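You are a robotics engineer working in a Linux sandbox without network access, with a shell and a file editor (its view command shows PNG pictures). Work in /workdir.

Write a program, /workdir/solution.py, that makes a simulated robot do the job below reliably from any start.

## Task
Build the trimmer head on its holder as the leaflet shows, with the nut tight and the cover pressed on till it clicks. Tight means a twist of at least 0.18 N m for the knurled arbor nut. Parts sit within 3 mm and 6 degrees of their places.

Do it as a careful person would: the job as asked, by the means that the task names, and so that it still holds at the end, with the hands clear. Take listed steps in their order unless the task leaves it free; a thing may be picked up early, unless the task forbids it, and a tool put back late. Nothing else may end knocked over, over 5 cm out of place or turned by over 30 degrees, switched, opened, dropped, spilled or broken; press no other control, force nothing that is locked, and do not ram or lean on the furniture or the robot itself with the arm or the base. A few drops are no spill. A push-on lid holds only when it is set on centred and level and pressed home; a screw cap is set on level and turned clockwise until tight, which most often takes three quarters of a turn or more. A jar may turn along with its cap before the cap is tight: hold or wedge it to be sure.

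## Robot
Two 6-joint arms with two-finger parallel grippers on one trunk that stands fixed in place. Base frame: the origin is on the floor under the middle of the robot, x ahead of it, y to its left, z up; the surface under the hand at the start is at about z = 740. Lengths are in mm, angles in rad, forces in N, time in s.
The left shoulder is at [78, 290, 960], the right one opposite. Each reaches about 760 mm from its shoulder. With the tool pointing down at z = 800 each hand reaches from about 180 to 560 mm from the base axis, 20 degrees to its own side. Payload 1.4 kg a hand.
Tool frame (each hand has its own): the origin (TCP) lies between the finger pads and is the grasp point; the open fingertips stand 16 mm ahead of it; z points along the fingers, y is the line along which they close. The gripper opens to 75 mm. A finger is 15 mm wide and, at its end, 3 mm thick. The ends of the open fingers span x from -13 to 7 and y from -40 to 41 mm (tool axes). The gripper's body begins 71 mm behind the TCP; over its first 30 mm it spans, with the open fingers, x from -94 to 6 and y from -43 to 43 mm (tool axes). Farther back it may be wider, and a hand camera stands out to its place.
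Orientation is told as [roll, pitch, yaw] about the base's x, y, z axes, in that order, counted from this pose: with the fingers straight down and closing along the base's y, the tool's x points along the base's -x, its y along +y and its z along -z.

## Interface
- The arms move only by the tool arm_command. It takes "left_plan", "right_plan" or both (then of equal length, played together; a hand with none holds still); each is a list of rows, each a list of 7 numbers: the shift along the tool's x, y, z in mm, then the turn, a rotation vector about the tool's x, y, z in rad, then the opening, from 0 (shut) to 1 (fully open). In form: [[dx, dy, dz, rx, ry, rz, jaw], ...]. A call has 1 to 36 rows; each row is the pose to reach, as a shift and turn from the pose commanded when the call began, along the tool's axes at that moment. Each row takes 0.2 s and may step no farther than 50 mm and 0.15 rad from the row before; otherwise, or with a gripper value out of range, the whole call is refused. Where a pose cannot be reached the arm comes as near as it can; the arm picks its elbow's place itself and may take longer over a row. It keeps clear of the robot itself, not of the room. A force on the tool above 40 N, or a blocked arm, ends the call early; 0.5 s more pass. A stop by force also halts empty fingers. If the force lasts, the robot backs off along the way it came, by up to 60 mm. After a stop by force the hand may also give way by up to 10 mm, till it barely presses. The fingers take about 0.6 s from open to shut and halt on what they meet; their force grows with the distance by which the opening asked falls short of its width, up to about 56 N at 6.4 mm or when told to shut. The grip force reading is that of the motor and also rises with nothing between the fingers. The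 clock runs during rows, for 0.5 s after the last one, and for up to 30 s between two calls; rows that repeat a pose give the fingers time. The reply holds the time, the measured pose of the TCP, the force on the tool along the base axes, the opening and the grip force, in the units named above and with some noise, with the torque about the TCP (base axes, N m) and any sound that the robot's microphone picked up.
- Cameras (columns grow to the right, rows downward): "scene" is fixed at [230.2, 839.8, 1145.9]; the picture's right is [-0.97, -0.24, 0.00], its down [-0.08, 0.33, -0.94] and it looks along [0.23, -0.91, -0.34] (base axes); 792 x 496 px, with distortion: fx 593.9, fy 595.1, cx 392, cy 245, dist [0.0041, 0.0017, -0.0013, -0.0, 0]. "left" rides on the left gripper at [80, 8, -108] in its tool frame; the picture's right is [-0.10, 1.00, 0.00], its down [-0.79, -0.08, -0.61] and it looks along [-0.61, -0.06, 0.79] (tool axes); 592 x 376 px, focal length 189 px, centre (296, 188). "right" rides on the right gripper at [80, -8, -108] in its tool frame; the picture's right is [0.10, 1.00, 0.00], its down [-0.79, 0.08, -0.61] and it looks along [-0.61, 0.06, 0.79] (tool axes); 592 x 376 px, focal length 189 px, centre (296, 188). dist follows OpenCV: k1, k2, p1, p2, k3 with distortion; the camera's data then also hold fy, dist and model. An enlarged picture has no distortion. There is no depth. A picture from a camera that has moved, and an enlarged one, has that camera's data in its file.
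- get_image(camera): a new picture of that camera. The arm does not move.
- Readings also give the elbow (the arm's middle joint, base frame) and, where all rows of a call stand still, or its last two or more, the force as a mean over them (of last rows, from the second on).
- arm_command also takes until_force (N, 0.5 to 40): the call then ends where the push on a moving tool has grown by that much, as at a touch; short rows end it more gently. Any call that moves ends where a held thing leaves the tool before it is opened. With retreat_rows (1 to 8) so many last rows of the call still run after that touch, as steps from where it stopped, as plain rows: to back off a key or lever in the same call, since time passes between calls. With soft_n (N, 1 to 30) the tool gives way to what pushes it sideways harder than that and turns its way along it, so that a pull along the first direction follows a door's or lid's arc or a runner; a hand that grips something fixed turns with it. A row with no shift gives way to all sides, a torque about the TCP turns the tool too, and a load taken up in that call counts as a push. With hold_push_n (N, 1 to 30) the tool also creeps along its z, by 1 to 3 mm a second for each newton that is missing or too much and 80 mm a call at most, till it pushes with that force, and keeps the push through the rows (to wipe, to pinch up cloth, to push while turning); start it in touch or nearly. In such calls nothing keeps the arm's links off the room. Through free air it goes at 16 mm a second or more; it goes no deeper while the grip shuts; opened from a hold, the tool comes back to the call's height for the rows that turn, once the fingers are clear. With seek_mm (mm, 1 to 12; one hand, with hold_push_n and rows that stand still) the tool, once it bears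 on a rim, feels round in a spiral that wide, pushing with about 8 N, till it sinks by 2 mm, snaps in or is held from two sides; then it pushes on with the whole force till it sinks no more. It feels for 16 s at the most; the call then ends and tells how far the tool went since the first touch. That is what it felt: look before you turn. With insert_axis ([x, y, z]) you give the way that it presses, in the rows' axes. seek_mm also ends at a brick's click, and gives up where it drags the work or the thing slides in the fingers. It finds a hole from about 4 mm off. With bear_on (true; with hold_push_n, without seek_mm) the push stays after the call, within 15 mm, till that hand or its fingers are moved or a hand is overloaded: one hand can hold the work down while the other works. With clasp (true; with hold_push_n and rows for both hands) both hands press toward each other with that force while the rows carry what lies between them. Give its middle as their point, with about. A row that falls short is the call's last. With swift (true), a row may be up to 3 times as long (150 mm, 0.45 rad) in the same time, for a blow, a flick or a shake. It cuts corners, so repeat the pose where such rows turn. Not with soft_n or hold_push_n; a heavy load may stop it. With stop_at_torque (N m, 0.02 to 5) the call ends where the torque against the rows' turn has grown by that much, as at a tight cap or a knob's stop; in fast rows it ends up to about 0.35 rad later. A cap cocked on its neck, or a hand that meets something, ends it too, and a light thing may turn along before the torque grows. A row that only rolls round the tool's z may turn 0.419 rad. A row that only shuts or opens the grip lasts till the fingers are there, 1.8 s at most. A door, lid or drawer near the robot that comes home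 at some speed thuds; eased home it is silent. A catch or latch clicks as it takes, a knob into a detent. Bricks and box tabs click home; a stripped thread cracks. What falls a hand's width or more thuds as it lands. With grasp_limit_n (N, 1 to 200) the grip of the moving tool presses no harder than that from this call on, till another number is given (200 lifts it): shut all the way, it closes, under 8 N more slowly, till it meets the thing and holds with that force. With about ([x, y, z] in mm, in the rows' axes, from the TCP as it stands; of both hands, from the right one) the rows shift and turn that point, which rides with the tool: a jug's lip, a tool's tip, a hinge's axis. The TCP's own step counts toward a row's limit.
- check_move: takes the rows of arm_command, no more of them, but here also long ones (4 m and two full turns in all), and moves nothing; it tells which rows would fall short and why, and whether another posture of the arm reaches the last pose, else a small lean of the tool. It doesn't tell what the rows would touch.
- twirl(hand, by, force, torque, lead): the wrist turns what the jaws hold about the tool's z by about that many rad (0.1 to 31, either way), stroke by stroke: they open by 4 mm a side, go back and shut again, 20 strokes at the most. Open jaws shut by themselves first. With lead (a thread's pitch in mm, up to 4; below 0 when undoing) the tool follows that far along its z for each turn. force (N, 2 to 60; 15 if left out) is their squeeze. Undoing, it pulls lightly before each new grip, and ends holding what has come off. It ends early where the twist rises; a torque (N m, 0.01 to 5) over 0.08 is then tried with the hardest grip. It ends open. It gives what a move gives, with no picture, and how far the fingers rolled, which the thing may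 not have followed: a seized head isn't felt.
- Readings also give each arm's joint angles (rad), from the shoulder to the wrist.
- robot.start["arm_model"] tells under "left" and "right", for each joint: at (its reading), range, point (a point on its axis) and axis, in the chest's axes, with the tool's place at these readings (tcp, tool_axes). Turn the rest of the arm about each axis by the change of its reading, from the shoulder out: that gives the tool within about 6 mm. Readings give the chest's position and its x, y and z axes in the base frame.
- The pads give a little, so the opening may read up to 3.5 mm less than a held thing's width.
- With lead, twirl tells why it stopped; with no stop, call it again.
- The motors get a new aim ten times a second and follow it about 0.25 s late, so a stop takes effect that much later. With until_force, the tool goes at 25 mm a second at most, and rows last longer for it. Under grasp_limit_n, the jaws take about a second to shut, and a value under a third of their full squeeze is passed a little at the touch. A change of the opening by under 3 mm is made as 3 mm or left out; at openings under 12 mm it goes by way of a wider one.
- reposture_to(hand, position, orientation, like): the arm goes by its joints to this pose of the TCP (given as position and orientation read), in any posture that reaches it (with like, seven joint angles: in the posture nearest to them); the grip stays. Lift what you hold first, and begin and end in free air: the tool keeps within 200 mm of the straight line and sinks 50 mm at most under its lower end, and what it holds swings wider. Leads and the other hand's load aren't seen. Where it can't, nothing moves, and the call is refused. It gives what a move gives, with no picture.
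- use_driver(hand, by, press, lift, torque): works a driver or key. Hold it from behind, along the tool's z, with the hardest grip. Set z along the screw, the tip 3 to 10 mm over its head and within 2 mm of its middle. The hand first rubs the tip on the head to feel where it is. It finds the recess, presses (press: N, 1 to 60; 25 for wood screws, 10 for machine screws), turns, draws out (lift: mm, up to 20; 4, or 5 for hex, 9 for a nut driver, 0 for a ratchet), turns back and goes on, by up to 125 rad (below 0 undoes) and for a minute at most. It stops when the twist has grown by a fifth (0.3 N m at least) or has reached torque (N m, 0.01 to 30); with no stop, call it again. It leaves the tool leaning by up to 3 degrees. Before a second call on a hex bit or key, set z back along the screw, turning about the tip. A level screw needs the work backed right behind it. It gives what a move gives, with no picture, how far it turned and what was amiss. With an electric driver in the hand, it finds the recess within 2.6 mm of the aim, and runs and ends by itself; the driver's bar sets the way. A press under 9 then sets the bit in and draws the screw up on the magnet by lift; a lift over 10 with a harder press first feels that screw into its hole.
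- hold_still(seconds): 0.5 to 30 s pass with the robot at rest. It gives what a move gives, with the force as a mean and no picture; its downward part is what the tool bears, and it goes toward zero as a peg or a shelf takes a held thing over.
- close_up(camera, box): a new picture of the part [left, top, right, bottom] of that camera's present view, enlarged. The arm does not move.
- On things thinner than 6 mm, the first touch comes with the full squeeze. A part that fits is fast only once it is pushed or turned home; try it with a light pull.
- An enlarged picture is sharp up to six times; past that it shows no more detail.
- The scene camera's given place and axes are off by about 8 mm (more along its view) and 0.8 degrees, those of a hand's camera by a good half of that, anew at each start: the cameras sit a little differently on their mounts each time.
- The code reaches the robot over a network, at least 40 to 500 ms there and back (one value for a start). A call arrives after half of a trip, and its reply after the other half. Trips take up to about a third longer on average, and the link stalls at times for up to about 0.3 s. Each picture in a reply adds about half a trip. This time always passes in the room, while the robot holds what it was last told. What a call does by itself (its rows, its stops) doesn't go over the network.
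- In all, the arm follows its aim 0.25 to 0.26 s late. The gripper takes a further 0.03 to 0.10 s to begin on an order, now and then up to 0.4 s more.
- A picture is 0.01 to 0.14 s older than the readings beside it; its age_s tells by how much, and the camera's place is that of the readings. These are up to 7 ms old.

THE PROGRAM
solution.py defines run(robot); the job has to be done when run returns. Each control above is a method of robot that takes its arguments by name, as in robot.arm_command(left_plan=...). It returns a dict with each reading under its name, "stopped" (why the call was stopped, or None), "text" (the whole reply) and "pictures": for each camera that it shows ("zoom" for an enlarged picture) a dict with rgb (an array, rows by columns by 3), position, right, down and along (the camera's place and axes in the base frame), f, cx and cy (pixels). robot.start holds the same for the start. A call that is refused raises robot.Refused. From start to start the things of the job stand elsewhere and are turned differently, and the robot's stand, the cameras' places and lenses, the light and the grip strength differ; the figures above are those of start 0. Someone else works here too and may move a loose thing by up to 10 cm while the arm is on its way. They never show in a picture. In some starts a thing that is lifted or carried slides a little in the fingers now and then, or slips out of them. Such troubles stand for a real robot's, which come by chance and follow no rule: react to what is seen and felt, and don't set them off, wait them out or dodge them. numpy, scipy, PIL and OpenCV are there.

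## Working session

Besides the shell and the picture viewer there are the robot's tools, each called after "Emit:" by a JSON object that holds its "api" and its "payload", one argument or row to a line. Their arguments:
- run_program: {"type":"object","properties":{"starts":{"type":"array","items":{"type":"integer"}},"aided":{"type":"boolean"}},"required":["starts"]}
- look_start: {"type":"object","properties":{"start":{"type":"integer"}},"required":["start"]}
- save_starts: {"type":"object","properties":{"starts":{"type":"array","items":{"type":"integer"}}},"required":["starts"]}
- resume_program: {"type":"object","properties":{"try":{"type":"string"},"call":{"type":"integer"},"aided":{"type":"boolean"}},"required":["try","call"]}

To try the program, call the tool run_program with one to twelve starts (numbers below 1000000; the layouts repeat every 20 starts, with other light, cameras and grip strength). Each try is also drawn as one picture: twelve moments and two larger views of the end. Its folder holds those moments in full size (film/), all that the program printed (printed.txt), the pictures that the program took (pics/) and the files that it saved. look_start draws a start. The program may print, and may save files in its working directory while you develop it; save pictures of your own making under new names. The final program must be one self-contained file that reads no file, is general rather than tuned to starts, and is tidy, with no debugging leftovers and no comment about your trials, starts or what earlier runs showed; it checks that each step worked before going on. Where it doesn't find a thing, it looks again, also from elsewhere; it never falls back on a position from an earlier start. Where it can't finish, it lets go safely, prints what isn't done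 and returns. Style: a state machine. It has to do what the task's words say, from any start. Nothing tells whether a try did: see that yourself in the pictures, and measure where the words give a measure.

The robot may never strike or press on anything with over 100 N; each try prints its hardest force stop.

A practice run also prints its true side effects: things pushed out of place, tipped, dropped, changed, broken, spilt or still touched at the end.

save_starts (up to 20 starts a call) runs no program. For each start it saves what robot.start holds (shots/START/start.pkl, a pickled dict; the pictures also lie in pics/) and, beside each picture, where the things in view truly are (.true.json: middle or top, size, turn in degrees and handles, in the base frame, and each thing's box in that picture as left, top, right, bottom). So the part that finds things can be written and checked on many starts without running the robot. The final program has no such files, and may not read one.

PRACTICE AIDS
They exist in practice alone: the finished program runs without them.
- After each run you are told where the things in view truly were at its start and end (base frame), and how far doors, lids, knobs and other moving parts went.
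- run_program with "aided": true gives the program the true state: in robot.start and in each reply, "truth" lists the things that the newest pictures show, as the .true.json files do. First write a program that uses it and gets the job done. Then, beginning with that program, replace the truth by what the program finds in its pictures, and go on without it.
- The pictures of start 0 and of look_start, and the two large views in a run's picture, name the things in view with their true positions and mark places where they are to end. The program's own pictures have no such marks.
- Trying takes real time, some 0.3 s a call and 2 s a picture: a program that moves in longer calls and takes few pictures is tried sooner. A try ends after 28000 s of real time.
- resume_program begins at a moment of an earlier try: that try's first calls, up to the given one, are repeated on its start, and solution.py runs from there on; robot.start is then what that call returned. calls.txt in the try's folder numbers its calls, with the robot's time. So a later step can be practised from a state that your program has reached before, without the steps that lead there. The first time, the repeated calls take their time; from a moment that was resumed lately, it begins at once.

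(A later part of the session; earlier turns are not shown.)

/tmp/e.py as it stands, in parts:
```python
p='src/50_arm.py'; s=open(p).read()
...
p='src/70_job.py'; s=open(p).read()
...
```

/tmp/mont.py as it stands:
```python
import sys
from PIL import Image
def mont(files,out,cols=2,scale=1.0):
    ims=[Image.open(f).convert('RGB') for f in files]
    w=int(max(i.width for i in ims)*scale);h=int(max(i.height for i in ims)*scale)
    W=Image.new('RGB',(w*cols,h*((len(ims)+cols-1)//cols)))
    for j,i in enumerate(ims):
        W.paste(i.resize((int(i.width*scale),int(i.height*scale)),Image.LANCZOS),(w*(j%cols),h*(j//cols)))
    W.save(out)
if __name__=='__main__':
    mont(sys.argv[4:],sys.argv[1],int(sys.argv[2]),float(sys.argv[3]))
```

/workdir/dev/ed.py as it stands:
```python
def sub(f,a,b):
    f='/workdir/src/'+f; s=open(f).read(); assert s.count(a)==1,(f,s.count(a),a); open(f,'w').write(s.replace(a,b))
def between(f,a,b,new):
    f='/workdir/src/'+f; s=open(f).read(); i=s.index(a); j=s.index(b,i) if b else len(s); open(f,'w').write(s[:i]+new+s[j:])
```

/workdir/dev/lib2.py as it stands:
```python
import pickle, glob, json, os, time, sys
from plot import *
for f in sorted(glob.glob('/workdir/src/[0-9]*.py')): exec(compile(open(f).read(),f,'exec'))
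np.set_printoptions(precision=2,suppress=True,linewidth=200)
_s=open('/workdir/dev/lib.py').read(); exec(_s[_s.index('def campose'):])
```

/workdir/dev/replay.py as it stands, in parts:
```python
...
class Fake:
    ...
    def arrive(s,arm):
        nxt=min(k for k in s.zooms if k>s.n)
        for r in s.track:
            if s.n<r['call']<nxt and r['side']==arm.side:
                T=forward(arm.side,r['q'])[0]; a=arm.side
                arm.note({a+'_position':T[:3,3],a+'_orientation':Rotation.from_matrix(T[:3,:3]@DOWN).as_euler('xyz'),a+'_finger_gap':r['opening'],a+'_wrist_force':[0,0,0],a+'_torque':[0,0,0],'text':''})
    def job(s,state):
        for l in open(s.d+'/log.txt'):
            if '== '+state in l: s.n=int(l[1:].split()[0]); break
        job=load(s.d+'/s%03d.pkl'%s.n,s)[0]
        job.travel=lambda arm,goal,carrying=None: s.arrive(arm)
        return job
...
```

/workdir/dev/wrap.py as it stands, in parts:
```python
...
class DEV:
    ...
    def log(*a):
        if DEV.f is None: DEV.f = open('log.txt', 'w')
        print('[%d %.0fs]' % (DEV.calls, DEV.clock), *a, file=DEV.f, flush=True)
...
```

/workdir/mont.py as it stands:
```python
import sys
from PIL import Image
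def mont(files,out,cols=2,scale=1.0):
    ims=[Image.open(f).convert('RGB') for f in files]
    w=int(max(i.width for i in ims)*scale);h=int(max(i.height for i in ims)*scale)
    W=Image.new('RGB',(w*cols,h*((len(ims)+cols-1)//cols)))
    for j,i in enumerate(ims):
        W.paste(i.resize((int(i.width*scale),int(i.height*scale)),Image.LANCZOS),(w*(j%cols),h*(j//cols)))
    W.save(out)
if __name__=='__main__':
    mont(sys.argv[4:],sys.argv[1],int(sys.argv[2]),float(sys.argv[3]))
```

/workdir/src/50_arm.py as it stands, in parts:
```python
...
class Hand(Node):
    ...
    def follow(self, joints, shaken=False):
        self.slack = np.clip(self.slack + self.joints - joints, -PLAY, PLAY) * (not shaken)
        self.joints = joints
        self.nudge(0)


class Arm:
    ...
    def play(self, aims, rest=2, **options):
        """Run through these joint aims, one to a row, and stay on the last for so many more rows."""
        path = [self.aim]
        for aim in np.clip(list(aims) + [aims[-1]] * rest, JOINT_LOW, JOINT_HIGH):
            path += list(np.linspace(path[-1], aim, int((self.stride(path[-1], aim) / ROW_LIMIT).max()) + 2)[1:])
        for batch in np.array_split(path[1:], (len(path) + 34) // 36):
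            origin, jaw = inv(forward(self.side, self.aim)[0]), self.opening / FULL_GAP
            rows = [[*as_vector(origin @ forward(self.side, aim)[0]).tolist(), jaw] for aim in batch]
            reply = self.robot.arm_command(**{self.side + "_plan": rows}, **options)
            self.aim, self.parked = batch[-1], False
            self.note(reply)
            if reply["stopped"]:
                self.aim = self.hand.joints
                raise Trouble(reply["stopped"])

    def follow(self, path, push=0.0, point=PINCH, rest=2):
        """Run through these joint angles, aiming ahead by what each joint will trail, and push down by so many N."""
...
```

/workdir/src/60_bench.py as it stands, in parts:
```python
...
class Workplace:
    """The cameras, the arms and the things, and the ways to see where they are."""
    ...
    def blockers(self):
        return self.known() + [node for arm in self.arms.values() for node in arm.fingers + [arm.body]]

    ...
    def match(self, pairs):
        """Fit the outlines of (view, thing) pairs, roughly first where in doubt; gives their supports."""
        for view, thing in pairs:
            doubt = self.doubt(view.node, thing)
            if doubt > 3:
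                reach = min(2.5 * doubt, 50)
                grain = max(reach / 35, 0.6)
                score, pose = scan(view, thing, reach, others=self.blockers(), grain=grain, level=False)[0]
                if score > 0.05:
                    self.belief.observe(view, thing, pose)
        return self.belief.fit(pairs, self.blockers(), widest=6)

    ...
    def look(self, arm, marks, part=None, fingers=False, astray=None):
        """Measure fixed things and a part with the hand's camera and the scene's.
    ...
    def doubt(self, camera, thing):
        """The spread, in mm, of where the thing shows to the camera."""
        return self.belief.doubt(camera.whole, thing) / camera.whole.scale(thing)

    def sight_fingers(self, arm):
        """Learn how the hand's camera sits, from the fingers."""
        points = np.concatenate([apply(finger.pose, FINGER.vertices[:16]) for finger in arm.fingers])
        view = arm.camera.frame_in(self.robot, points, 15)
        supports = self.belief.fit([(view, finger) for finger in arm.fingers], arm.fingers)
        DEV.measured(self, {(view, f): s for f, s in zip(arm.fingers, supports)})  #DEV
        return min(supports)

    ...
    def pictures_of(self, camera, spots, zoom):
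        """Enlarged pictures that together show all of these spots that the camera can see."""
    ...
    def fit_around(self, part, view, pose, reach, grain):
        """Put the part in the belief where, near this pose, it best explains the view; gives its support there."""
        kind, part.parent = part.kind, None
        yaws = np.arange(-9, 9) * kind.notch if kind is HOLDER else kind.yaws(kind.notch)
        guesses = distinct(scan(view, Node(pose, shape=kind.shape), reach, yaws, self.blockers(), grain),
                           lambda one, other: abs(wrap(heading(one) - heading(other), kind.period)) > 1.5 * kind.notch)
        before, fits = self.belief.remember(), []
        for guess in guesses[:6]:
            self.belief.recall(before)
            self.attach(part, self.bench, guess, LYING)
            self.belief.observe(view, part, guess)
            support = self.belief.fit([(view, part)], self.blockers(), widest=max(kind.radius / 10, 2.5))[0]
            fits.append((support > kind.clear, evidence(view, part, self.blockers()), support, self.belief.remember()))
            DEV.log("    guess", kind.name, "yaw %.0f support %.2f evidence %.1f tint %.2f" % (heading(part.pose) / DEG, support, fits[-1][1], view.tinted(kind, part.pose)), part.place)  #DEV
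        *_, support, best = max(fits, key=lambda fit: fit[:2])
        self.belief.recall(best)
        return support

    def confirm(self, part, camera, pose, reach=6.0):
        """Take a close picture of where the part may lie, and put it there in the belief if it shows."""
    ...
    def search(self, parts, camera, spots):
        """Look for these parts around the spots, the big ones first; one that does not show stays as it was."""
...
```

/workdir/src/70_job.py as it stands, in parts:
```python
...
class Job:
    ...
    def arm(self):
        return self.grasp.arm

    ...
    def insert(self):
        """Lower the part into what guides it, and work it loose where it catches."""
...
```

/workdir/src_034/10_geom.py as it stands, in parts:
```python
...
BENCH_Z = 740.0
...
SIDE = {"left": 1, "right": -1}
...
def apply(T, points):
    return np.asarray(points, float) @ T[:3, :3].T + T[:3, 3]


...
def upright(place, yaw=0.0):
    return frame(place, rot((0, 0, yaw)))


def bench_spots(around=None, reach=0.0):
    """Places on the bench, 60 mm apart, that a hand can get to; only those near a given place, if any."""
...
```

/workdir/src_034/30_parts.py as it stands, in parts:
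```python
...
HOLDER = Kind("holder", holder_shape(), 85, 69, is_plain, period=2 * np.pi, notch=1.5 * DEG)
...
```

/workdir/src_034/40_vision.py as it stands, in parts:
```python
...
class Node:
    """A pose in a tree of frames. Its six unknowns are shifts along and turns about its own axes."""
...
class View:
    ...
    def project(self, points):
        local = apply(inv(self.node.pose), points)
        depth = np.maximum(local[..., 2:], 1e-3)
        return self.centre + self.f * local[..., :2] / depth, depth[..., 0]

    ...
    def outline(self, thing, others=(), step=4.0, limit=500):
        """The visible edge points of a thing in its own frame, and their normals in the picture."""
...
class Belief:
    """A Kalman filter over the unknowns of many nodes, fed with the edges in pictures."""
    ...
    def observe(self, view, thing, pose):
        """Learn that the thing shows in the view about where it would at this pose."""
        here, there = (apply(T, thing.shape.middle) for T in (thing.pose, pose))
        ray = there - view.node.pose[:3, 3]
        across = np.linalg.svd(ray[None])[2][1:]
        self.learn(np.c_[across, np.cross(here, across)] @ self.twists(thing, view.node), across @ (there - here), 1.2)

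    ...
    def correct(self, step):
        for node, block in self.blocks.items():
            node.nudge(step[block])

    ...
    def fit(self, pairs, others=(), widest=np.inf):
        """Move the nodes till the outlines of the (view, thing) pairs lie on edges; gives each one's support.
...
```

```bash
cd /workdir && grep -v "guess\|track" runs/036_start218/log.txt | head -50 | cut -c1-260
```

```text
[0 0s] == survey:cup
[6 3s] candidates holder scene [(0.19, [552.0, -24.0]), (0.09, [664.0, -40.0]), (0.08, [494.0, 48.0]), (0.08, [516.0, -21.0]), (0.08, [525.0, 63.0])]
[7 3s]   v001 confirmed s:hold 100
[7 3s] candidates wound spool scene [(0.39, [480.0, -338.0]), (0.38, [480.0, -338.0]), (0.07, [472.0, -264.0]), (0.06, [483.0, -252.0]), (0.05, [482.0, -234.0])]
[8 3s]   v002 confirmed s:spoo 100
[8 3s] candidates spool housing scene [(0.21, [584.0, 315.0]), (0.08, [558.0, 378.0]), (0.06, [600.0, 267.0]), (0.06, [600.0, 267.0]), (0.05, [600.0, 316.0])]
[9 3s]   v003 confirmed s:hous 100
[9 3s] candidates spool cover scene [(0.46, [654.0, -364.0]), (0.29, [654.0, -360.0]), (0.24, [660.0, -366.0]), (0.2, [660.0, -360.0]), (0.08, [632.0, -136.0])]
[10 3s]   v004 confirmed s:cove 100
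[10 3s] candidates guard cup scene [(0.31, [490.0, 108.0]), (0.2, [600.0, -141.0]), (0.14, [681.0, -84.0]), (0.1, [760.0, 74.0]), (0.1, [506.0, 20.0])]
[11 3s]   v005 confirmed s:cup 100
[11 3s] candidates arbor nut scene [(0.3, [435.0, -136.0]), (0.08, [482.0, -268.0])]
[12 3s]   v006 confirmed s:nut 100
[12 3s] candidates spool spring scene [(0.11, [540.0, -213.0]), (0.11, [538.0, -206.0]), (0.08, [546.0, -240.0]), (0.07, [489.0, 24.0]), (0.06, [620.0, 24.0])]
[13 3s]   v007 confirmed s:spri 100
[13 3s] candidates line eyelet scene [(0.14, [489.0, 20.0]), (0.11, [564.0, 88.0]), (0.08, [544.0, 28.0]), (0.07, [471.0, 15.0]), (0.07, [618.0, 28.0])]
[14 3s]   v008 confirmed s:eyel 100
[14 3s] candidates line eyelet scene [(0.12, [564.0, 87.0]), (0.08, [746.0, 114.0]), (0.08, [544.0, 28.0]), (0.07, [620.0, 32.0]), (0.07, [639.0, -242.0])]
[15 3s]   v009 confirmed s:eyel 100
[15 3s] == calibrate:cup
[17 96s]   v010  r:f 78,f 81
[19 96s]   v011 0/1 r:hold 9 | s:hold 55,f 53,f 43
[19 96s] 
[19 96s] SETBACK the right hand does not see the holder
[19 96s] == recover:cup
[21 105s] == survey:cup
[27 107s] candidates holder scene [(0.2, [570.0, -45.0]), (0.09, [684.0, -54.0]), (0.08, [586.0, -72.0]), (0.08, [682.0, -74.0]), (0.08, [620.0, -93.0])]
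[30 107s] candidates wound spool scene [(0.39, [471.0, -340.0]), (0.11, [480.0, -342.0]), (0.08, [465.0, -262.0]), (0.05, [474.0, -240.0]), (0.05, [483.0, -248.0])]
[31 107s]   v012 confirmed s:spoo 100
[31 107s] candidates spool housing scene [(0.21, [582.0, 306.0]), (0.09, [582.0, 300.0]), (0.09, [556.0, 370.0]), (0.06, [600.0, 258.0]), (0.05, [606.0, 234.0])]
[32 107s]   v013 confirmed s:hous 100
[32 107s] candidates spool cover scene [(0.44, [645.0, -372.0]), (0.13, [636.0, -338.0]), (0.11, [566.0, 0.0]), (0.1, [568.0, -34.0]), (0.09, [586.0, -123.0])]
[33 107s]   v014 confirmed s:cove 100
[33 107s] candidates guard cup scene [(0.32, [488.0, 100.0]), (0.14, [572.0, -60.0]), (0.14, [574.0, -60.0]), (0.13, [594.0, -153.0]), (0.12, [600.0, -152.0])]
[34 107s]   v015 confirmed s:cup 100
[34 107s] candidates arbor nut scene [(0.29, [428.0, -141.0])]
[35 107s]   v016 confirmed s:nut 100
[35 107s] candidates spool spring scene [(0.11, [531.0, -213.0]), (0.09, [536.0, -240.0]), (0.06, [540.0, -256.0]), (0.06, [548.0, 34.0]), (0.05, [615.0, 15.0])]
[36 107s]   v017 confirmed s:spri 100
[36 107s] candidates line eyelet scene [(0.13, [483.0, 12.0]), (0.1, [480.0, 12.0]), (0.07, [484.0, 0.0]), (0.07, [609.0, 20.0]), (0.07, [608.0, -198.0])]
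[37 107s]   v018 confirmed s:eyel 100
[37 107s] candidates line eyelet scene [(0.11, [561.0, 78.0]), (0.07, [608.0, -200.0]), (0.07, [609.0, 20.0]), (0.07, [632.0, -248.0]), (0.06, [470.0, -2.0])]
[38 107s]   v019 confirmed s:eyel 100
[42 207s] candidates holder left [(0.09, [772.0, 142.0]), (0.08, [762.0, 63.0]), (0.08, [776.0, 176.0]), (0.08, [766.0, 102.0]), (0.07, [666.0, 15.0])]
[48 220s] candidates holder left [(0.06, [654.0, 80.0]), (0.04, [657.0, 120.0])]
[53 228s] candidates holder left [(0.08, [778.0, 141.0]), (0.08, [747.0, 138.0]), (0.06, [752.0, 172.0]), (0.06, [748.0, 150.0]), (0.05, [658.0, 68.0])]
[60 238s] candidates holder left [(0.08, [626.0, -15.0]), (0.08, [654.0, -38.0]), (0.07, [630.0, -3.0]), (0.07, [640.0, 8.0]), (0.07, [633.0, -72.0])]
[68 258s] candidates holder right [(0.07, [681.0, -30.0]), (0.07, [672.0, -28.0]), (0.06, [666.0, -86.0]), (0.06, [710.0, -22.0]), (0.06, [646.0, 0.0])]
[74 268s] candidates holder right [(0.06, [660.0, -75.0]), (0.06, [652.0, -99.0]), (0.05, [570.0, -108.0]), (0.05, [657.0, -122.0]), (0.05, [600.0, -39.0])]
[80 276s] candidates holder right [(0.06, [658.0, -76.0]), (0.06, [591.0, -21.0]), (0.06, [674.0, -60.0]), (0.05, [656.0, -92.0]), (0.05, [562.0, -66.0])]
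```

```bash
cd /workdir && grep "guess" runs/036_start218/log.txt | head -8 | cut -c1-200; ls runs/036_start218 | head -20; python mont.py /tmp/m.jpg 2 0.7 runs/036_start218/v001.jpg runs/036_start218/v011.jpg
```

```text
[7 3s]     guess holder yaw 0 support 0.50 evidence 110.9 tint 1.00 [552.58 -19.52 739.95]
[7 3s]     guess holder yaw 0 support 0.50 evidence 111.0 tint 1.00 [555.16 -25.43 739.89]
[7 3s]     guess holder yaw 1 support 0.51 evidence 111.9 tint 1.00 [575.2  -38.92 739.77]
[7 3s]     guess holder yaw 0 support 0.50 evidence 110.9 tint 1.00 [556.03 -21.9  739.93]
[7 3s]     guess holder yaw 0 support 0.51 evidence 110.5 tint 1.00 [560.75 -26.64 739.89]
[7 3s]     guess holder yaw 0 support 0.51 evidence 111.1 tint 1.00 [555.96 -25.52 739.89]
[8 3s]     guess wound spool yaw -1 support 0.63 evidence 208.3 tint 0.28 [ 480.02 -336.3   739.99]
[9 3s]     guess spool housing yaw 68 support 0.49 evidence 174.8 tint 0.95 [583.65 314.23 739.98]
calls.txt
film
film.png
log.txt
pics
printed.txt
s000.pkl
s015.pkl
s019.pkl
s021.pkl
s088.pkl
s090.pkl
s105.pkl
s119.pkl
s121.pkl
s172.pkl
s186.pkl
s188.pkl
s212.pkl
s232.pkl
```

View /tmp/m.jpg

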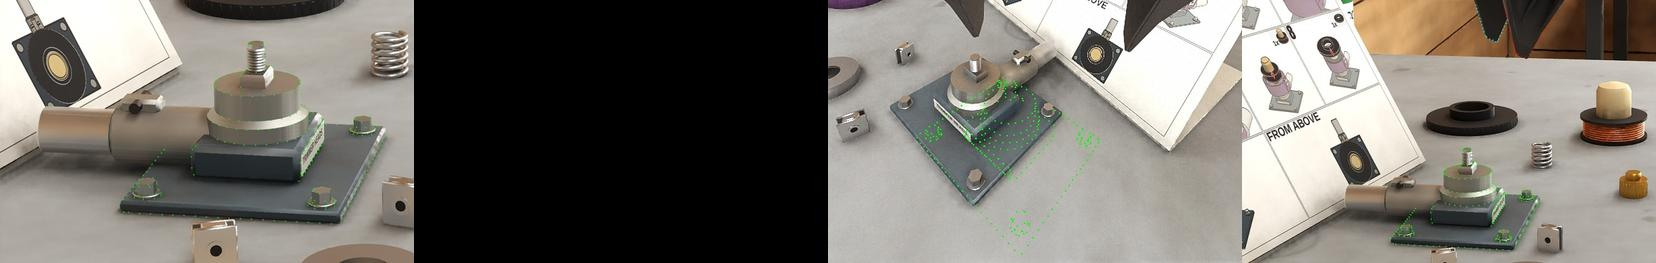

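```bash
cd /workdir && cat dev/replay.py; echo ------; cat dev/t29.py; echo ------; cat dev/wrap.py | head -90; cat build.sh
```

```text
exec(open('/workdir/dev/lib2.py').read())
_w=open('/workdir/dev/wrap.py').read(); exec(_w[:_w.index('def run(robot)')])
DEV.log=staticmethod(lambda *a:None); LOG=[]
def _m(world,supports,note=''): LOG.append(supports)
DEV.measured=staticmethod(_m)
def pic(f):
    p=json.load(open(f[:-3]+'json')); p['rgb']=cv2.imread(f)[...,::-1].copy(); return p
class Fake:
    Refused=KeyError
    def __init__(s,d):
        s.d=d; calls=[l.split() for l in open(d+'/calls.txt')]
        s.zooms=dict(zip([int(c[0]) for c in calls if c[-1]=='close_up'],sorted(glob.glob(d+'/pics/*zoom.png'),key=lambda f:int(f.split('/')[-1].split('_')[0]))))
        s.track=pickle.load(open(d+'/track.pkl','rb')); s.n=0
    def close_up(s,camera,box):
        s.n=min(k for k in s.zooms if k>s.n); return {'pictures':{'zoom':pic(s.zooms[s.n])}}
    def arrive(s,arm):
        nxt=min(k for k in s.zooms if k>s.n)
        for r in s.track:
            if s.n<r['call']<nxt and r['side']==arm.side:
                T=forward(arm.side,r['q'])[0]; a=arm.side
                arm.note({a+'_position':T[:3,3],a+'_orientation':Rotation.from_matrix(T[:3,:3]@DOWN).as_euler('xyz'),a+'_finger_gap':r['opening'],a+'_wrist_force':[0,0,0],a+'_torque':[0,0,0],'text':''})
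    def job(s,state):
        for l in open(s.d+'/log.txt'):
            if '== '+state in l: s.n=int(l[1:].split()[0]); break
        job=load(s.d+'/s%03d.pkl'%s.n,s)[0]
        job.travel=lambda arm,goal,carrying=None: s.arrive(arm)
        return job
def fmt(supports): return ','.join('%s%s %d'%(v.node.name[0],t.kind.name.split()[-1][:1] if hasattr(t,'kind') else 'f',x*100) for (v,t),x in supports.items())
------
from t26 import *
ref=pickle.load(open('/tmp/ref.pkl','rb'))
for opt in eval(sys.argv[1]):
    rng=np.random.default_rng(1); bad=[]; n=0; t0=time.time()
    for d in D:
        for rep in range(4):
            hs,off,l=one(d,ref[d],rng,**opt); n+=1
            err=[]
            for s in SIDE:
                q=inverse(s,leaning((530,10*SIDE[s],865),5*DEG*SIDE[s],38*DEG))
                e=DEV.error(forward(s,q+off[s])[0],forward(s,q+ref[d][s])[0]); err.append((np.linalg.norm(e[:3]),np.linalg.norm(e[3:])))
            if len(hs)<4 or min(hs)<0.36: bad.append('%s %s err %s'%(d[-2:],np.round(hs,2),np.round(err,1).tolist()))
    print(opt,len(bad),'of',n,'%.0fs'%(time.time()-t0)); print('\n'.join('    '+b for b in bad[:8]),flush=True)
------


import pickle, sys, types, os, traceback, time
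np.set_printoptions(precision=2, suppress=True, linewidth=200)
class Spy:
    def __init__(s, robot): s.r = robot; s.start = robot.start; s.Refused = robot.Refused; s.n = 0
    def __getattr__(s, name):
        def call(**k):
            r = getattr(s.r, name)(**k); s.n += 1; DEV.calls = s.n
            if 'clock' in r: DEV.clock = r['clock']
            extra = [l for l in r['text'].splitlines() if not l.startswith(('left', 'right', 'chest', 'clock', 'stops so far'))] if name != 'close_up' else []
            if extra: DEV.log('  reply:', extra)
            return r
        return call
View.__getstate__ = lambda s: {k: v for k, v in vars(s).items() if k not in ('rgb', 'tones', 'levels')}
class Stop(BaseException): pass
class DEV:
    trials = 0; calls = 0; clock = 0; k = 0; f = None
    @staticmethod
    def log(*a):
        if DEV.f is None: DEV.f = open('log.txt', 'w')
        print('[%d %.0fs]' % (DEV.calls, DEV.clock), *a, file=DEV.f, flush=True)
    rec = []; state = ''; before = None
    @staticmethod
    def track(arm, what, path, ways, push, rest):
        DEV.rec.append(dict(side=arm.side, what=what, path=np.array(path), ways=ways, push=push, rest=rest, aim=arm.aim, q=arm.hand.joints, before=DEV.before, sag=arm.sag, state=DEV.state, opening=arm.opening, force=arm.force, call=DEV.calls))
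    @staticmethod
    def error(T, goal, point=(0, 0, 0)):
        return np.r_[apply(T, point) - apply(goal, point), rotvec(T[:3, :3] @ goal[:3, :3].T) / DEG].round(1)
    @staticmethod
    def measured(world, supports, note=''):
        views = list(dict.fromkeys(v for v, t in supports)); out = []; ims = []
        for v in views:
            im = v.rgb.copy()
            mine = [(t, s) for (w, t), s in supports.items() if w is v]
            for k, (t, s) in enumerate(mine):
                for u, w in np.round(v.project(apply(t.pose, v.outline(t, world.blockers())[0]))[0]).astype(int): im[w:w + 2, u:u + 2] = [(0, 255, 0), (255, 0, 0), (0, 255, 255), (255, 255, 0)][k % 4]
            if v.node.name != 'scene': im = im[::-1, ::-1]
            ims.append(cv2.resize(im, (592, 376), interpolation=cv2.INTER_AREA))
            out.append(v.node.name[0] + ':' + ','.join('%s %d' % (t.kind.name.split()[-1][:4] if hasattr(t, 'kind') else 'f', s * 100) for t, s in mine))
        DEV.k += 1
        if ims: cv2.imwrite('v%03d.jpg' % DEV.k, np.hstack(ims)[..., ::-1])
        DEV.log('  v%03d' % DEV.k, note, ' | '.join(out))
    @staticmethod
    def enter(job, state):
        name = state.__name__ + ':' + (job.part.kind.name.split()[-1] if job.todo else '')
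        DEV.log('==', name); DEV.state = name
        class P(pickle.Pickler):
            def persistent_id(s, o):
                if isinstance(o, Spy): return 'robot'
                if isinstance(o, (Shape, Kind)): return shared()[id(o)]
                if isinstance(o, (type, types.FunctionType)) and globals().get(o.__name__) is o: return o.__name__
        P(open('s%03d.pkl' % DEV.calls, 'wb')).dump((job, state.__name__, DEV.calls, DEV.k))
        if name == STOP: raise Stop
def shared():
    d = {}
    for n, o in list(globals().items()):
        if isinstance(o, (Shape, Kind)): d[id(o)] = n
        if isinstance(o, Kind): d[id(o.shape)] = n + '.shape'
    return d
def load(path, robot):
    class U(pickle.Unpickler):
        def persistent_load(s, n): return robot if n == 'robot' else eval(n)
    return U(open(path, 'rb')).load()
def run(robot):
    spy = Spy(robot); t0 = time.process_time()
    try:
        if RESUME:
            job, name, spy.n, DEV.k = load(RESUME, spy); DEV.calls = spy.n
            job.run(getattr(job, RESUME_STATE or name))
        else:
            job = Job(spy); job.run()
    except Stop: pass
    except Exception: DEV.log(traceback.format_exc()); print('CRASH', traceback.format_exc()[-300:])
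    pickle.dump(DEV.rec, open('track.pkl', 'wb'))
    DEV.log('cpu %.0f' % (time.process_time() - t0), [(p.kind.name.split()[-1], p.place.round(1).tolist(), round(heading(p.pose) / DEG)) for p in job.world.known()])
#!/bin/bash
# build.sh final | build.sh [STOP] [RESUME pickle] [state]
cd /workdir
if [ "$1" = final ]; then cat src/[0-9]*.py | grep -v '#DEV' > solution.py
else (cat src/[0-9]*.py dev/wrap.py; echo "STOP='$1'; RESUME='${2:+/workdir/runs/$2}'; RESUME_STATE='$3'") > solution.py; fi
python -m py_compile solution.py
```

```bash
cd /workdir && for d in runs/03[346]_*; do echo -n "$(basename $d) "; grep "guess holder" $d/log.txt | head -6 | sed 's/.*evidence \([0-9.]*\) tint [0-9.]* \[ *\([-0-9.]*\) *\([-0-9.]*\).*/\1:\2,\3/' | awk -F'[:,]' '{printf "%d:(%d,%d) ",$1,$2,$3}'; grep -m1 "r:hold" $d/log.txt | cut -c10-80; done; df -h /workdir | tail -1; nproc
```

```text
033_start101 97:(534,-6) 97:(534,-9) 97:(537,-8) 97:(538,-12) 97:(546,-9) 97:(548,-18)    v011 x1 r:hold 43 | s:hold 53,f 72,f 65
033_start102 108:(561,3) 109:(558,2) 108:(565,8) 109:(562,6) 108:(574,15) 109:(570,10)   v011 x1 r:hold 55 | s:hold 52,f 75,f 69
033_start103 103:(564,-7) 103:(568,-11) 103:(577,-23) 103:(588,-32) 103:(568,-12) 90:(599,-39)    v011 x1 r:hold 52 | s:hold 47,f 72,f 58
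033_start104 108:(556,11) 108:(558,1) 108:(565,-11) 108:(557,13) 108:(558,4) 108:(560,-5)   v011 x1 r:hold 49 | s:hold 52,f 78,f 79
033_start105 112:(547,10) 112:(548,8) 112:(549,17) 112:(553,6) 112:(551,15) 112:(560,10)   v011 x1 r:hold 48 | s:hold 55,f 72,f 81
033_start106 110:(554,-16) 110:(560,-23) 110:(557,-19) 109:(564,-26) 109:(571,-30) 110:(565,-27)    v011 x1 r:hold 50 | s:hold 50,f 73,f 61
033_start107 106:(545,-3) 106:(547,-6) 105:(554,-11) 106:(560,-7) 106:(551,-5) 106:(563,-15)   v011 x1 r:hold 44 | s:hold 52,f 44,f 68
033_start109 111:(546,-7) 111:(548,-9) 111:(549,-11) 111:(553,-13) 111:(550,-12) 111:(557,-14)   v011 x1 r:hold 50 | s:hold 53,f 74,f 60
033_start112 114:(545,10) 115:(544,9) 115:(546,11) 115:(555,8) 114:(554,0) 114:(556,11)    v011 x1 r:hold 39 | s:hold 54,f 84,f 0
033_start113 100:(562,-16) 100:(561,-19) 100:(565,-14) 100:(564,-18) 100:(569,-17) 100:(569,-18)   v010 x1 r:hold 42 | s:hold 51,f 74,f 81
033_start114 119:(552,4) 121:(555,0) 119:(558,2) 121:(570,-6) 119:(572,-1) 120:(581,-10)   v011 x1 r:hold 52 | s:hold 56,f 42
033_start115 101:(543,-20) 101:(541,-22) 101:(563,-35) 100:(554,-30) 100:(558,-26) 89:(570,-39)   v011 x1 r:hold 54 | s:hold 51,f 75,f 47
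034_start103 103:(564,-7) 103:(568,-11) 103:(577,-23) 103:(588,-32) 103:(568,-12) 94:(599,-39)   v011 x1 r:hold 51 | s:hold 47,f 72,f 59
034_start104 110:(557,1) 109:(557,8) 110:(559,-3) 109:(553,7) 109:(568,-6) 110:(558,-10)   v011 x1 r:hold 50 | s:hold 52,f 76,f 78
034_start120 93:(552,-11) 93:(553,-7) 94:(554,-10) 94:(562,-5) 93:(556,-6) 93:(561,-10)   v010 x1 r:hold 55 | s:hold 54,f 70,f 76
034_start128 110:(555,2) 110:(555,-2) 110:(558,5) 110:(555,3) 110:(555,10) 110:(569,9)   v011 x3 r:hold 52 | s:hold 57,f 66,f 79
034_start130 96:(552,4) 95:(555,2) 96:(554,0) 96:(556,6) 95:(558,7) 95:(573,-3)   v011 x1 r:hold 45 | s:hold 49,f 54,f 55
034_start131 97:(548,18) 95:(547,18) 97:(547,17) 95:(550,22) 95:(562,17) 97:(557,15)   v011 x1 r:hold 48 | s:hold 50,f 67,f 60
034_start136 124:(553,15) 124:(557,20) 124:(568,21) 124:(571,29) 123:(567,28) 124:(587,39)   v011 x1 r:hold 51 | s:hold 54,f 69,f 56
034_start137 108:(546,7) 109:(549,3) 108:(547,1) 108:(560,-2) 108:(556,-5) 108:(563,-1)   v011 x1 r:hold 49 | s:hold 51,f 68
034_start138 99:(560,-1) 98:(561,-1) 99:(562,-6) 98:(564,0) 98:(566,-10) 98:(571,-1)   v011 x1 r:hold 50 | s:hold 50,f 53,f 33
034_start139 110:(550,4) 110:(550,3) 110:(557,0) 109:(561,1) 110:(558,3) 110:(565,-2)   v011 x1 r:hold 54 | s:hold 49,f 80
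034_start154 102:(537,-5) 105:(538,-5) 100:(542,-2) 107:(554,1) 102:(547,0) 107:(558,0)   v011 x1 r:hold 52 | s:hold 48,f 82,f 83
034_start155 102:(557,10) 102:(553,14) 102:(561,4) 102:(555,17) 102:(563,21) 102:(567,6)   v011 x1 r:hold 50 | s:hold 52,f 47,f 61
036_start200 101:(557,-6) 101:(556,-10) 101:(566,-1) 102:(560,-11) 101:(575,1) 65:(583,2)   v011 0/1 r:hold 53 | s:hold 51,f 80,f 79
036_start201 102:(551,10) 103:(552,13) 103:(552,10) 102:(562,14) 102:(565,17) 102:(559,12)    v011 0/1 r:hold 51 | s:hold 53,f 74,f 71
036_start203 113:(555,0) 113:(556,-1) 112:(560,-4) 113:(562,-5) 113:(565,-9) 113:(560,-5)   v011 0/1 r:hold 54 | s:hold 54,f 68,f 60
036_start206 117:(539,-13) 117:(543,-16) 116:(543,-17) 116:(552,-21) 117:(550,-21) 117:(553,-21)    v011 0/1 r:hold 52 | s:hold 54,f 79
036_start208 92:(548,-5) 92:(551,-2) 92:(550,-7) 92:(557,-3) 92:(555,-9) 92:(562,-12)    v011 1/2 r:hold 49 | s:hold 50,f 82,f 79
036_start210 104:(542,-11) 105:(546,-14) 104:(543,-10) 105:(550,-14) 104:(561,-20) 105:(549,-16)    v011 0/1 r:hold 57 | s:hold 57,f 73,f 82
036_start211 101:(550,-4) 101:(547,-3) 101:(548,0) 101:(557,-3) 101:(551,-7) 101:(565,-18)    v009 0/1 r:hold 53 | s:hold 49,f 62,f 58
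036_start214 120:(534,-1) 120:(535,0) 120:(548,8) 120:(555,6) 120:(545,0) 120:(564,15)   v011 0/1 r:hold 47 | s:hold 51,f 13,f 59
036_start215 105:(550,-3) 104:(553,-1) 105:(558,-11) 105:(560,-2) 104:(564,-14) 104:(575,-13)   v011 0/1 r:hold 54 | s:hold 53,f 72
036_start216 106:(552,-1) 106:(555,-5) 107:(560,-7) 106:(565,-5) 107:(579,-17) 106:(585,-21)    v011 2/3 r:hold 53 | s:hold 52,f 77
036_start218 110:(552,-19) 111:(555,-25) 111:(575,-38) 110:(556,-21) 110:(560,-26) 111:(555,-25)   v011 0/1 r:hold 9 | s:hold 55,f 53,f 43
036_start219 109:(543,7) 112:(545,6) 105:(546,6) 112:(557,1) 104:(559,0) 111:(566,-2)   v011 0/1 r:hold 48 | s:hold 54,f 68
/dev/vda        252G  6.1G   76G   8% /
2
```

```bash
cd /workdir && cat dev/lib2.py | head -20; cat dev/t26.py; cat > dev/t50.py <<'EOF'
exec(open('/workdir/dev/replay.py').read())
f=Fake('/workdir/runs/036_start218'); job=f.job('calibrate'); w=job.world; arm=w.arms['right']
f.arrive(arm); w.sight_fingers(arm)
print('doubt',w.doubt(arm.camera,w.holder))
_scan=scan
def scan(view,thing,reach,*a,**k):
    r=_scan(view,thing,reach,*a,**k)
    if thing is w.holder: print('  scan',view.node.name,round(reach),round(r[0][0],3),(r[0][1]-thing.pose)[:3,3].round())
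    return r
_match=Workplace.match
def match(s,pairs):
    r=_match(s,pairs); print(np.round(r,2), w.holder.place); return r
Workplace.match=match
print(w.look(arm,[w.holder],fingers=True))
EOF
python dev/t50.py
```

```text
import pickle, glob, json, os, time, sys
from plot import *
for f in sorted(glob.glob('/workdir/src/[0-9]*.py')): exec(compile(open(f).read(),f,'exec'))
np.set_printoptions(precision=2,suppress=True,linewidth=200)
_s=open('/workdir/dev/lib.py').read(); exec(_s[_s.index('def campose'):])
import os; os.environ['OMP_NUM_THREADS']='1'; os.environ['OPENBLAS_NUM_THREADS']='1'
import replay
from replay import *
cv2.setNumThreads(1)
G=replay.__dict__
def one(d,ref=None,rng=None,k=1.0,**opt):
    G.update(opt)
    f=Fake(d); job=f.job('calibrate'); LOG.clear(); w=job.world; w.belief.random=np.random.default_rng(0)
    for s,a in w.arms.items():
        a.doubt_readings(); b=w.belief.blocks[a.hand]
        if ref: a.hand.nudge(ref[s]-k*rng.multivariate_normal(np.zeros(6),w.belief.covariance[b,b]))
    try: job.calibrate()
    except Trouble as e: pass
    hs=[x for s in LOG for (v,t),x in s.items() if t is w.holder and v.node.parent]
    return hs,{s:a.hand.offsets for s,a in w.arms.items()},[fmt(s) for s in LOG if len(s)>2]
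D=sorted(glob.glob('/workdir/runs/030_*'))
if __name__=='__main__':
    ref={}
    for d in D:
        t0=time.time(); hs,off,l=one(d); ref[d]=off
        print(d[-2:],' | '.join(l),'%.0fs'%(time.time()-t0),[(o/DEG).round(1).tolist() for o in off.values()][::-1])
    pickle.dump(ref,open('/tmp/ref.pkl','wb'))
doubt 20.755591294474772
  scan right 50 0.071 [-28.  39.  -2.]
[0.09 0.56 0.62 0.4 ] [572.33 -44.26 739.83]
  scan right 50 0.071 [-28.  39.  -2.]
[0.09 0.56 0.62 0.41] [572.86 -44.29 739.83]
  scan right 50 0.092 [-36.  40.  -7.]
[0.29 0.56 0.45 0.06] [575.23 -43.4  739.59]
  scan right 50 0.086 [-23.  43.   5.]
[0.14 0.56 0.56 0.05] [571.35 -45.34 739.88]
  scan right 50 0.125 [-25.  43.   6.]
[0.15 0.56 0.47 0.06] [571.64 -44.68 739.12]
  scan right 50 0.056 [-38.  40. -10.]
[0.11 0.56 0.62 0.34] [573.01 -44.52 739.95]
  scan right 50 0.116 [-38.  34. -13.]
[0.27 0.56 0.57 0.03] [569.09 -46.27 739.9 ]
  scan right 50 0.06 [ 39. -24.  27.]
[0.11 0.56 0.06 0.05] [584.93 -41.4  740.16]
  scan right 50 0.098 [-24.  44.   4.]
[0.14 0.56 0.47 0.04] [571.06 -44.37 739.05]
  scan right 50 0.166 [-21.  37.   5.]
[0.23 0.56 0.53 0.06] [572.4  -44.95 739.89]
  scan right 50 0.062 [-33.  42.  -5.]
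[0.1  0.56 0.42 0.43] [574.79 -43.65 739.69]
  scan right 50 0.107 [-26.  39.  -2.]
[0.12 0.56 0.44 0.01] [571.76 -43.83 738.58]
[0.56 0.53 0.44] [569.99 -46.77 739.44]
(0.09149696260732176, 0)
```

```bash
cd /workdir && cp -r src src_036 && cat > dev/t51.py <<'EOF'
import os; os.environ['OMP_NUM_THREADS']='1'; os.environ['OPENBLAS_NUM_THREADS']='1'
exec(open('/workdir/dev/replay.py').read())
cv2.setNumThreads(1)
from multiprocessing import Pool
O={}
@contextmanager
def jolted(self,node,size):
    block, step = self.blocks[node], np.zeros(len(self.covariance))
    if O['full']: step=size*np.linalg.cholesky(self.covariance)@self.random.normal(size=len(step))
    else: step[block] = size * self.random.multivariate_normal(np.zeros(6), self.covariance[block, block])
    pull = np.linalg.solve(self.covariance, step)
    self.correct(step)
    yield
    self.correct(-self.covariance @ pull)
Belief.jolted=jolted
def match(self, pairs):
    for view, thing in pairs:
        doubt = self.doubt(view.node, thing)
        if doubt > 3:
            reach = min(O['k'] * doubt, O['cap'])
            grain = max(reach / O['n'], 0.6)
            score, pose = scan(view, thing, reach, others=self.blockers(), grain=grain, level=False)[0]
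            if score > 0.05:
                self.belief.observe(view, thing, pose)
    return self.belief.fit(pairs, self.blockers(), widest=6)
Workplace.match=match
def one(a):
    d,seed,opt=a; O.update(opt)
    f=Fake(d); job=f.job('calibrate'); w=job.world; arm=w.arms['right']; b=w.belief
    rng=np.random.default_rng(seed+int(d[-3:])*10)
    b.correct(np.linalg.cholesky(b.covariance)@rng.normal(size=len(b.covariance))*0.8)
    f.arrive(arm); w.sight_fingers(arm)
    return w.look(arm,[w.holder],fingers=True)[0]
if __name__=='__main__':
  D=sorted(glob.glob('/workdir/runs/03[46]_*'))
  with Pool(2) as p:
    for opt in eval(sys.argv[1]):
        t0=time.time(); jobs=[(d,s,opt) for d in D for s in range(3)]; r=np.array(p.map(one,jobs))
        print(opt,'bad',(r<0.31).sum(),'weak',(r<0.42).sum(),'of',len(r),'%.0fs'%(time.time()-t0),[j[0][-3:] for j,x in zip(jobs,r) if x<0.31],flush=True)
EOF
timeout 570 python dev/t51.py "[dict(full=0,k=2.5,cap=50,n=35),dict(full=1,k=2.5,cap=50,n=35),dict(full=1,k=3,cap=70,n=35)]"
```

```text
{'full': 0, 'k': 2.5, 'cap': 50, 'n': 35} bad 8 weak 9 of 72 47s ['203', '206', '216', '216', '216', '218', '218', '218']
```

```bash
cd /workdir && pkill -f t51; free -m | head -2; cat > /tmp/x.py <<'EOF'
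import sys; sys.path.insert(0,'/workdir/dev')
from t51 import *
import resource; resource.setrlimit(resource.RLIMIT_AS,(6<<30,6<<30))
D=sorted(glob.glob('/workdir/runs/03[46]_*'))
for d in D:
  for s in range(3):
    t0=time.time(); r=one((d,s,dict(full=1,k=2.5,cap=50,n=35)))
    if r<0.42 or time.time()-t0>6: print(d[-3:],s,round(r,2),round(time.time()-t0,1),flush=True)
EOF
timeout 300 python /tmp/x.py 2>&1 | tail -30
```

```text
               total        used        free      shared  buff/cache   available
Mem:            3984         267        3815          13          51        3717
203 0 0.29 2.5
206 0 0.32 2.6
206 1 0.17 2.5
216 0 0.14 2.7
216 1 0.12 5.0
216 2 0.12 2.8
218 0 0.15 2.9
218 1 0.18 2.1
218 2 0.15 2.9
```

```bash
cd /workdir && PYTHONPATH=dev python - <<'EOF'
from ed import *
sub('60_bench.py',"for guess in guesses[:6]:","for guess in guesses[:1 if kind is HOLDER else 6]:")
s=open('dev/t51.py').read()
s=s.replace("""    f=Fake(d); job=f.job('calibrate'); w=job.world; arm=w.arms['right']; b=w.belief
""","""    LOG.clear(); f=Fake(d); later=f.job('calibrate'); n=f.n; job=f.job('survey'); w=job.world; arm=w.arms['right']; b=w.belief
    for s in SIDE: w.arms[s].hand.follow(later.world.arms[s].hand.joints)
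    w.search([w.holder],w.scene,bench_spots()); f.n=n
    if not w.holder.parent: return -1
""")
open('dev/t51.py','w').write(s)
EOF
timeout 570 python dev/t51.py "[dict(full=0,k=2.5,cap=50,n=35),dict(full=1,k=2.5,cap=50,n=35),dict(full=1,k=3,cap=70,n=35),dict(full=1,k=3,cap=70,n=25)]"
```

```text
{'full': 0, 'k': 2.5, 'cap': 50, 'n': 35} bad 4 weak 5 of 72 320s ['203', '206', '206', '218']
```

```bash
cd /workdir && pkill -f t51; python - <<'EOF'
s=open('dev/t51.py').read()
s=s.replace("""    w.search([w.holder],w.scene,bench_spots()); f.n=n
""","""    l=next(l for l in open(d+'/log.txt') if 'candidates holder' in l); f.n=int(l[1:].split()[0]); xy=eval(l[l.index('[('):])[0][1]
    w.confirm(w.holder,w.scene,upright((*xy,BENCH_Z))); f.n=n
""")
open('dev/t51.py','w').write(s)
EOF
timeout 570 python dev/t51.py "[dict(full=0,k=2.5,cap=50,n=35),dict(full=1,k=2.5,cap=50,n=35),dict(full=1,k=3,cap=70,n=35),dict(full=1,k=3,cap=70,n=25),dict(full=1,k=3.5,cap=80,n=30)]"
```

```text
{'full': 0, 'k': 2.5, 'cap': 50, 'n': 35} bad 4 weak 6 of 72 42s ['203', '206', '206', '218']
{'full': 1, 'k': 2.5, 'cap': 50, 'n': 35} bad 3 weak 5 of 72 42s ['203', '206', '218']
{'full': 1, 'k': 3, 'cap': 70, 'n': 35} bad 2 weak 2 of 72 40s ['203', '218']
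{'full': 1, 'k': 3, 'cap': 70, 'n': 25} bad 2 weak 3 of 72 39s ['203', '218']
{'full': 1, 'k': 3.5, 'cap': 80, 'n': 30} bad 1 weak 4 of 72 38s ['218']
```

```bash
cd /workdir && sed -i 's/for s in range(3)\]/for s in range(6)]/' dev/t51.py && timeout 570 python dev/t51.py "[dict(full=0,k=3,cap=70,n=35),dict(full=1,k=3,cap=70,n=35),dict(full=0,k=3.5,cap=80,n=35),dict(full=1,k=3.5,cap=80,n=35),dict(full=1,k=4,cap=90,n=35)]"
```

```text
{'full': 0, 'k': 3, 'cap': 70, 'n': 35} bad 4 weak 4 of 144 77s ['130', '203', '206', '218']
{'full': 1, 'k': 3, 'cap': 70, 'n': 35} bad 3 weak 3 of 144 77s ['128', '203', '218']
{'full': 0, 'k': 3.5, 'cap': 80, 'n': 35} bad 4 weak 7 of 144 77s ['130', '201', '203', '216']
{'full': 1, 'k': 3.5, 'cap': 80, 'n': 35} bad 3 weak 5 of 144 56s ['128', '206', '218']
{'full': 1, 'k': 4, 'cap': 90, 'n': 35} bad 3 weak 5 of 144 63s ['206', '206', '218']
```

```bash
cd /workdir && PYTHONPATH=dev python - <<'EOF'
from ed import *
sub('60_bench.py',"reach = min(2.5 * doubt, 50)","reach = min(3 * doubt, 70)")
EOF
sed -n 38,90p runs/036_start218/calls.txt | awk '{printf "%s:%s ", $1,$NF}' | sed 's/arm_command/A/g; s/close_up/C/g'; ls runs/036_start218/pics | grep zoom.png | sed -n 33,70p | tr '\n' ' '
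cat > dev/t52.py <<'EOF'
exec(open('/workdir/dev/replay.py').read())
f=Fake('/workdir/runs/036_start218'); job=f.job('survey'); w=job.world
ims=[]
for side,n in (('left',38),('left',45),('left',50),('left',56),('right',63),('right',71),('right',77),('right',83)):
    arm=w.arms[side]; f.n=n; f.arrive(arm)
    spots=bench_spots(arm.pose[:3,3],230); views=w.pictures_of(arm.camera,spots,2.0)
    for v in views[:2]:
        im=v.rgb.copy(); g=Node(upright((550,0,740)),shape=HOLDER.shape)
        for u,k in np.round(v.project(apply(g.pose,v.outline(g)[0]))[0]).astype(int): im[k:k+2,u:u+2]=(0,255,0)
        ims.append(cv2.resize(im[::-1,::-1],(400,254),interpolation=cv2.INTER_AREA))
    if len(views)<2: ims.append(ims[-1]*0)
cv2.imwrite('/tmp/m.jpg',np.vstack([np.hstack(ims[i:i+4]) for i in range(0,16,4)])[...,::-1])
EOF
python dev/t52.py
```

```text
38:C 39:A 40:C 41:C 42:C 43:C 44:C 45:C 46:A 47:C 48:C 49:C 50:C 51:A 52:C 53:C 54:C 55:C 56:C 57:A 58:C 59:C 60:C 61:C 62:C 63:C 64:A 65:reposture_to 66:A 67:C 68:C 69:C 70:C 71:C 72:A 73:C 74:C 75:C 76:C 77:C 78:A 79:C 80:C 81:C 82:C 83:C 84:A 85:C 86:C 87:C 88:C 89:A 90:reposture_to 057_zoom.png 058_zoom.png 059_zoom.png 061_zoom.png 062_zoom.png 064_zoom.png 065_zoom.png 066_zoom.png 067_zoom.png 070_zoom.png 071_zoom.png 072_zoom.png 073_zoom.png 074_zoom.png 076_zoom.png 077_zoom.png 078_zoom.png 079_zoom.png 081_zoom.png 082_zoom.png 086_zoom.png 087_zoom.png 088_zoom.png 090_zoom.png 091_zoom.png 093_zoom.png 094_zoom.png 095_zoom.png 096_zoom.png 097_zoom.png 099_zoom.png 100_zoom.png 101_zoom.png 103_zoom.png 104_zoom.png 106_zoom.png 107_zoom.png 108_zoom.png 
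```

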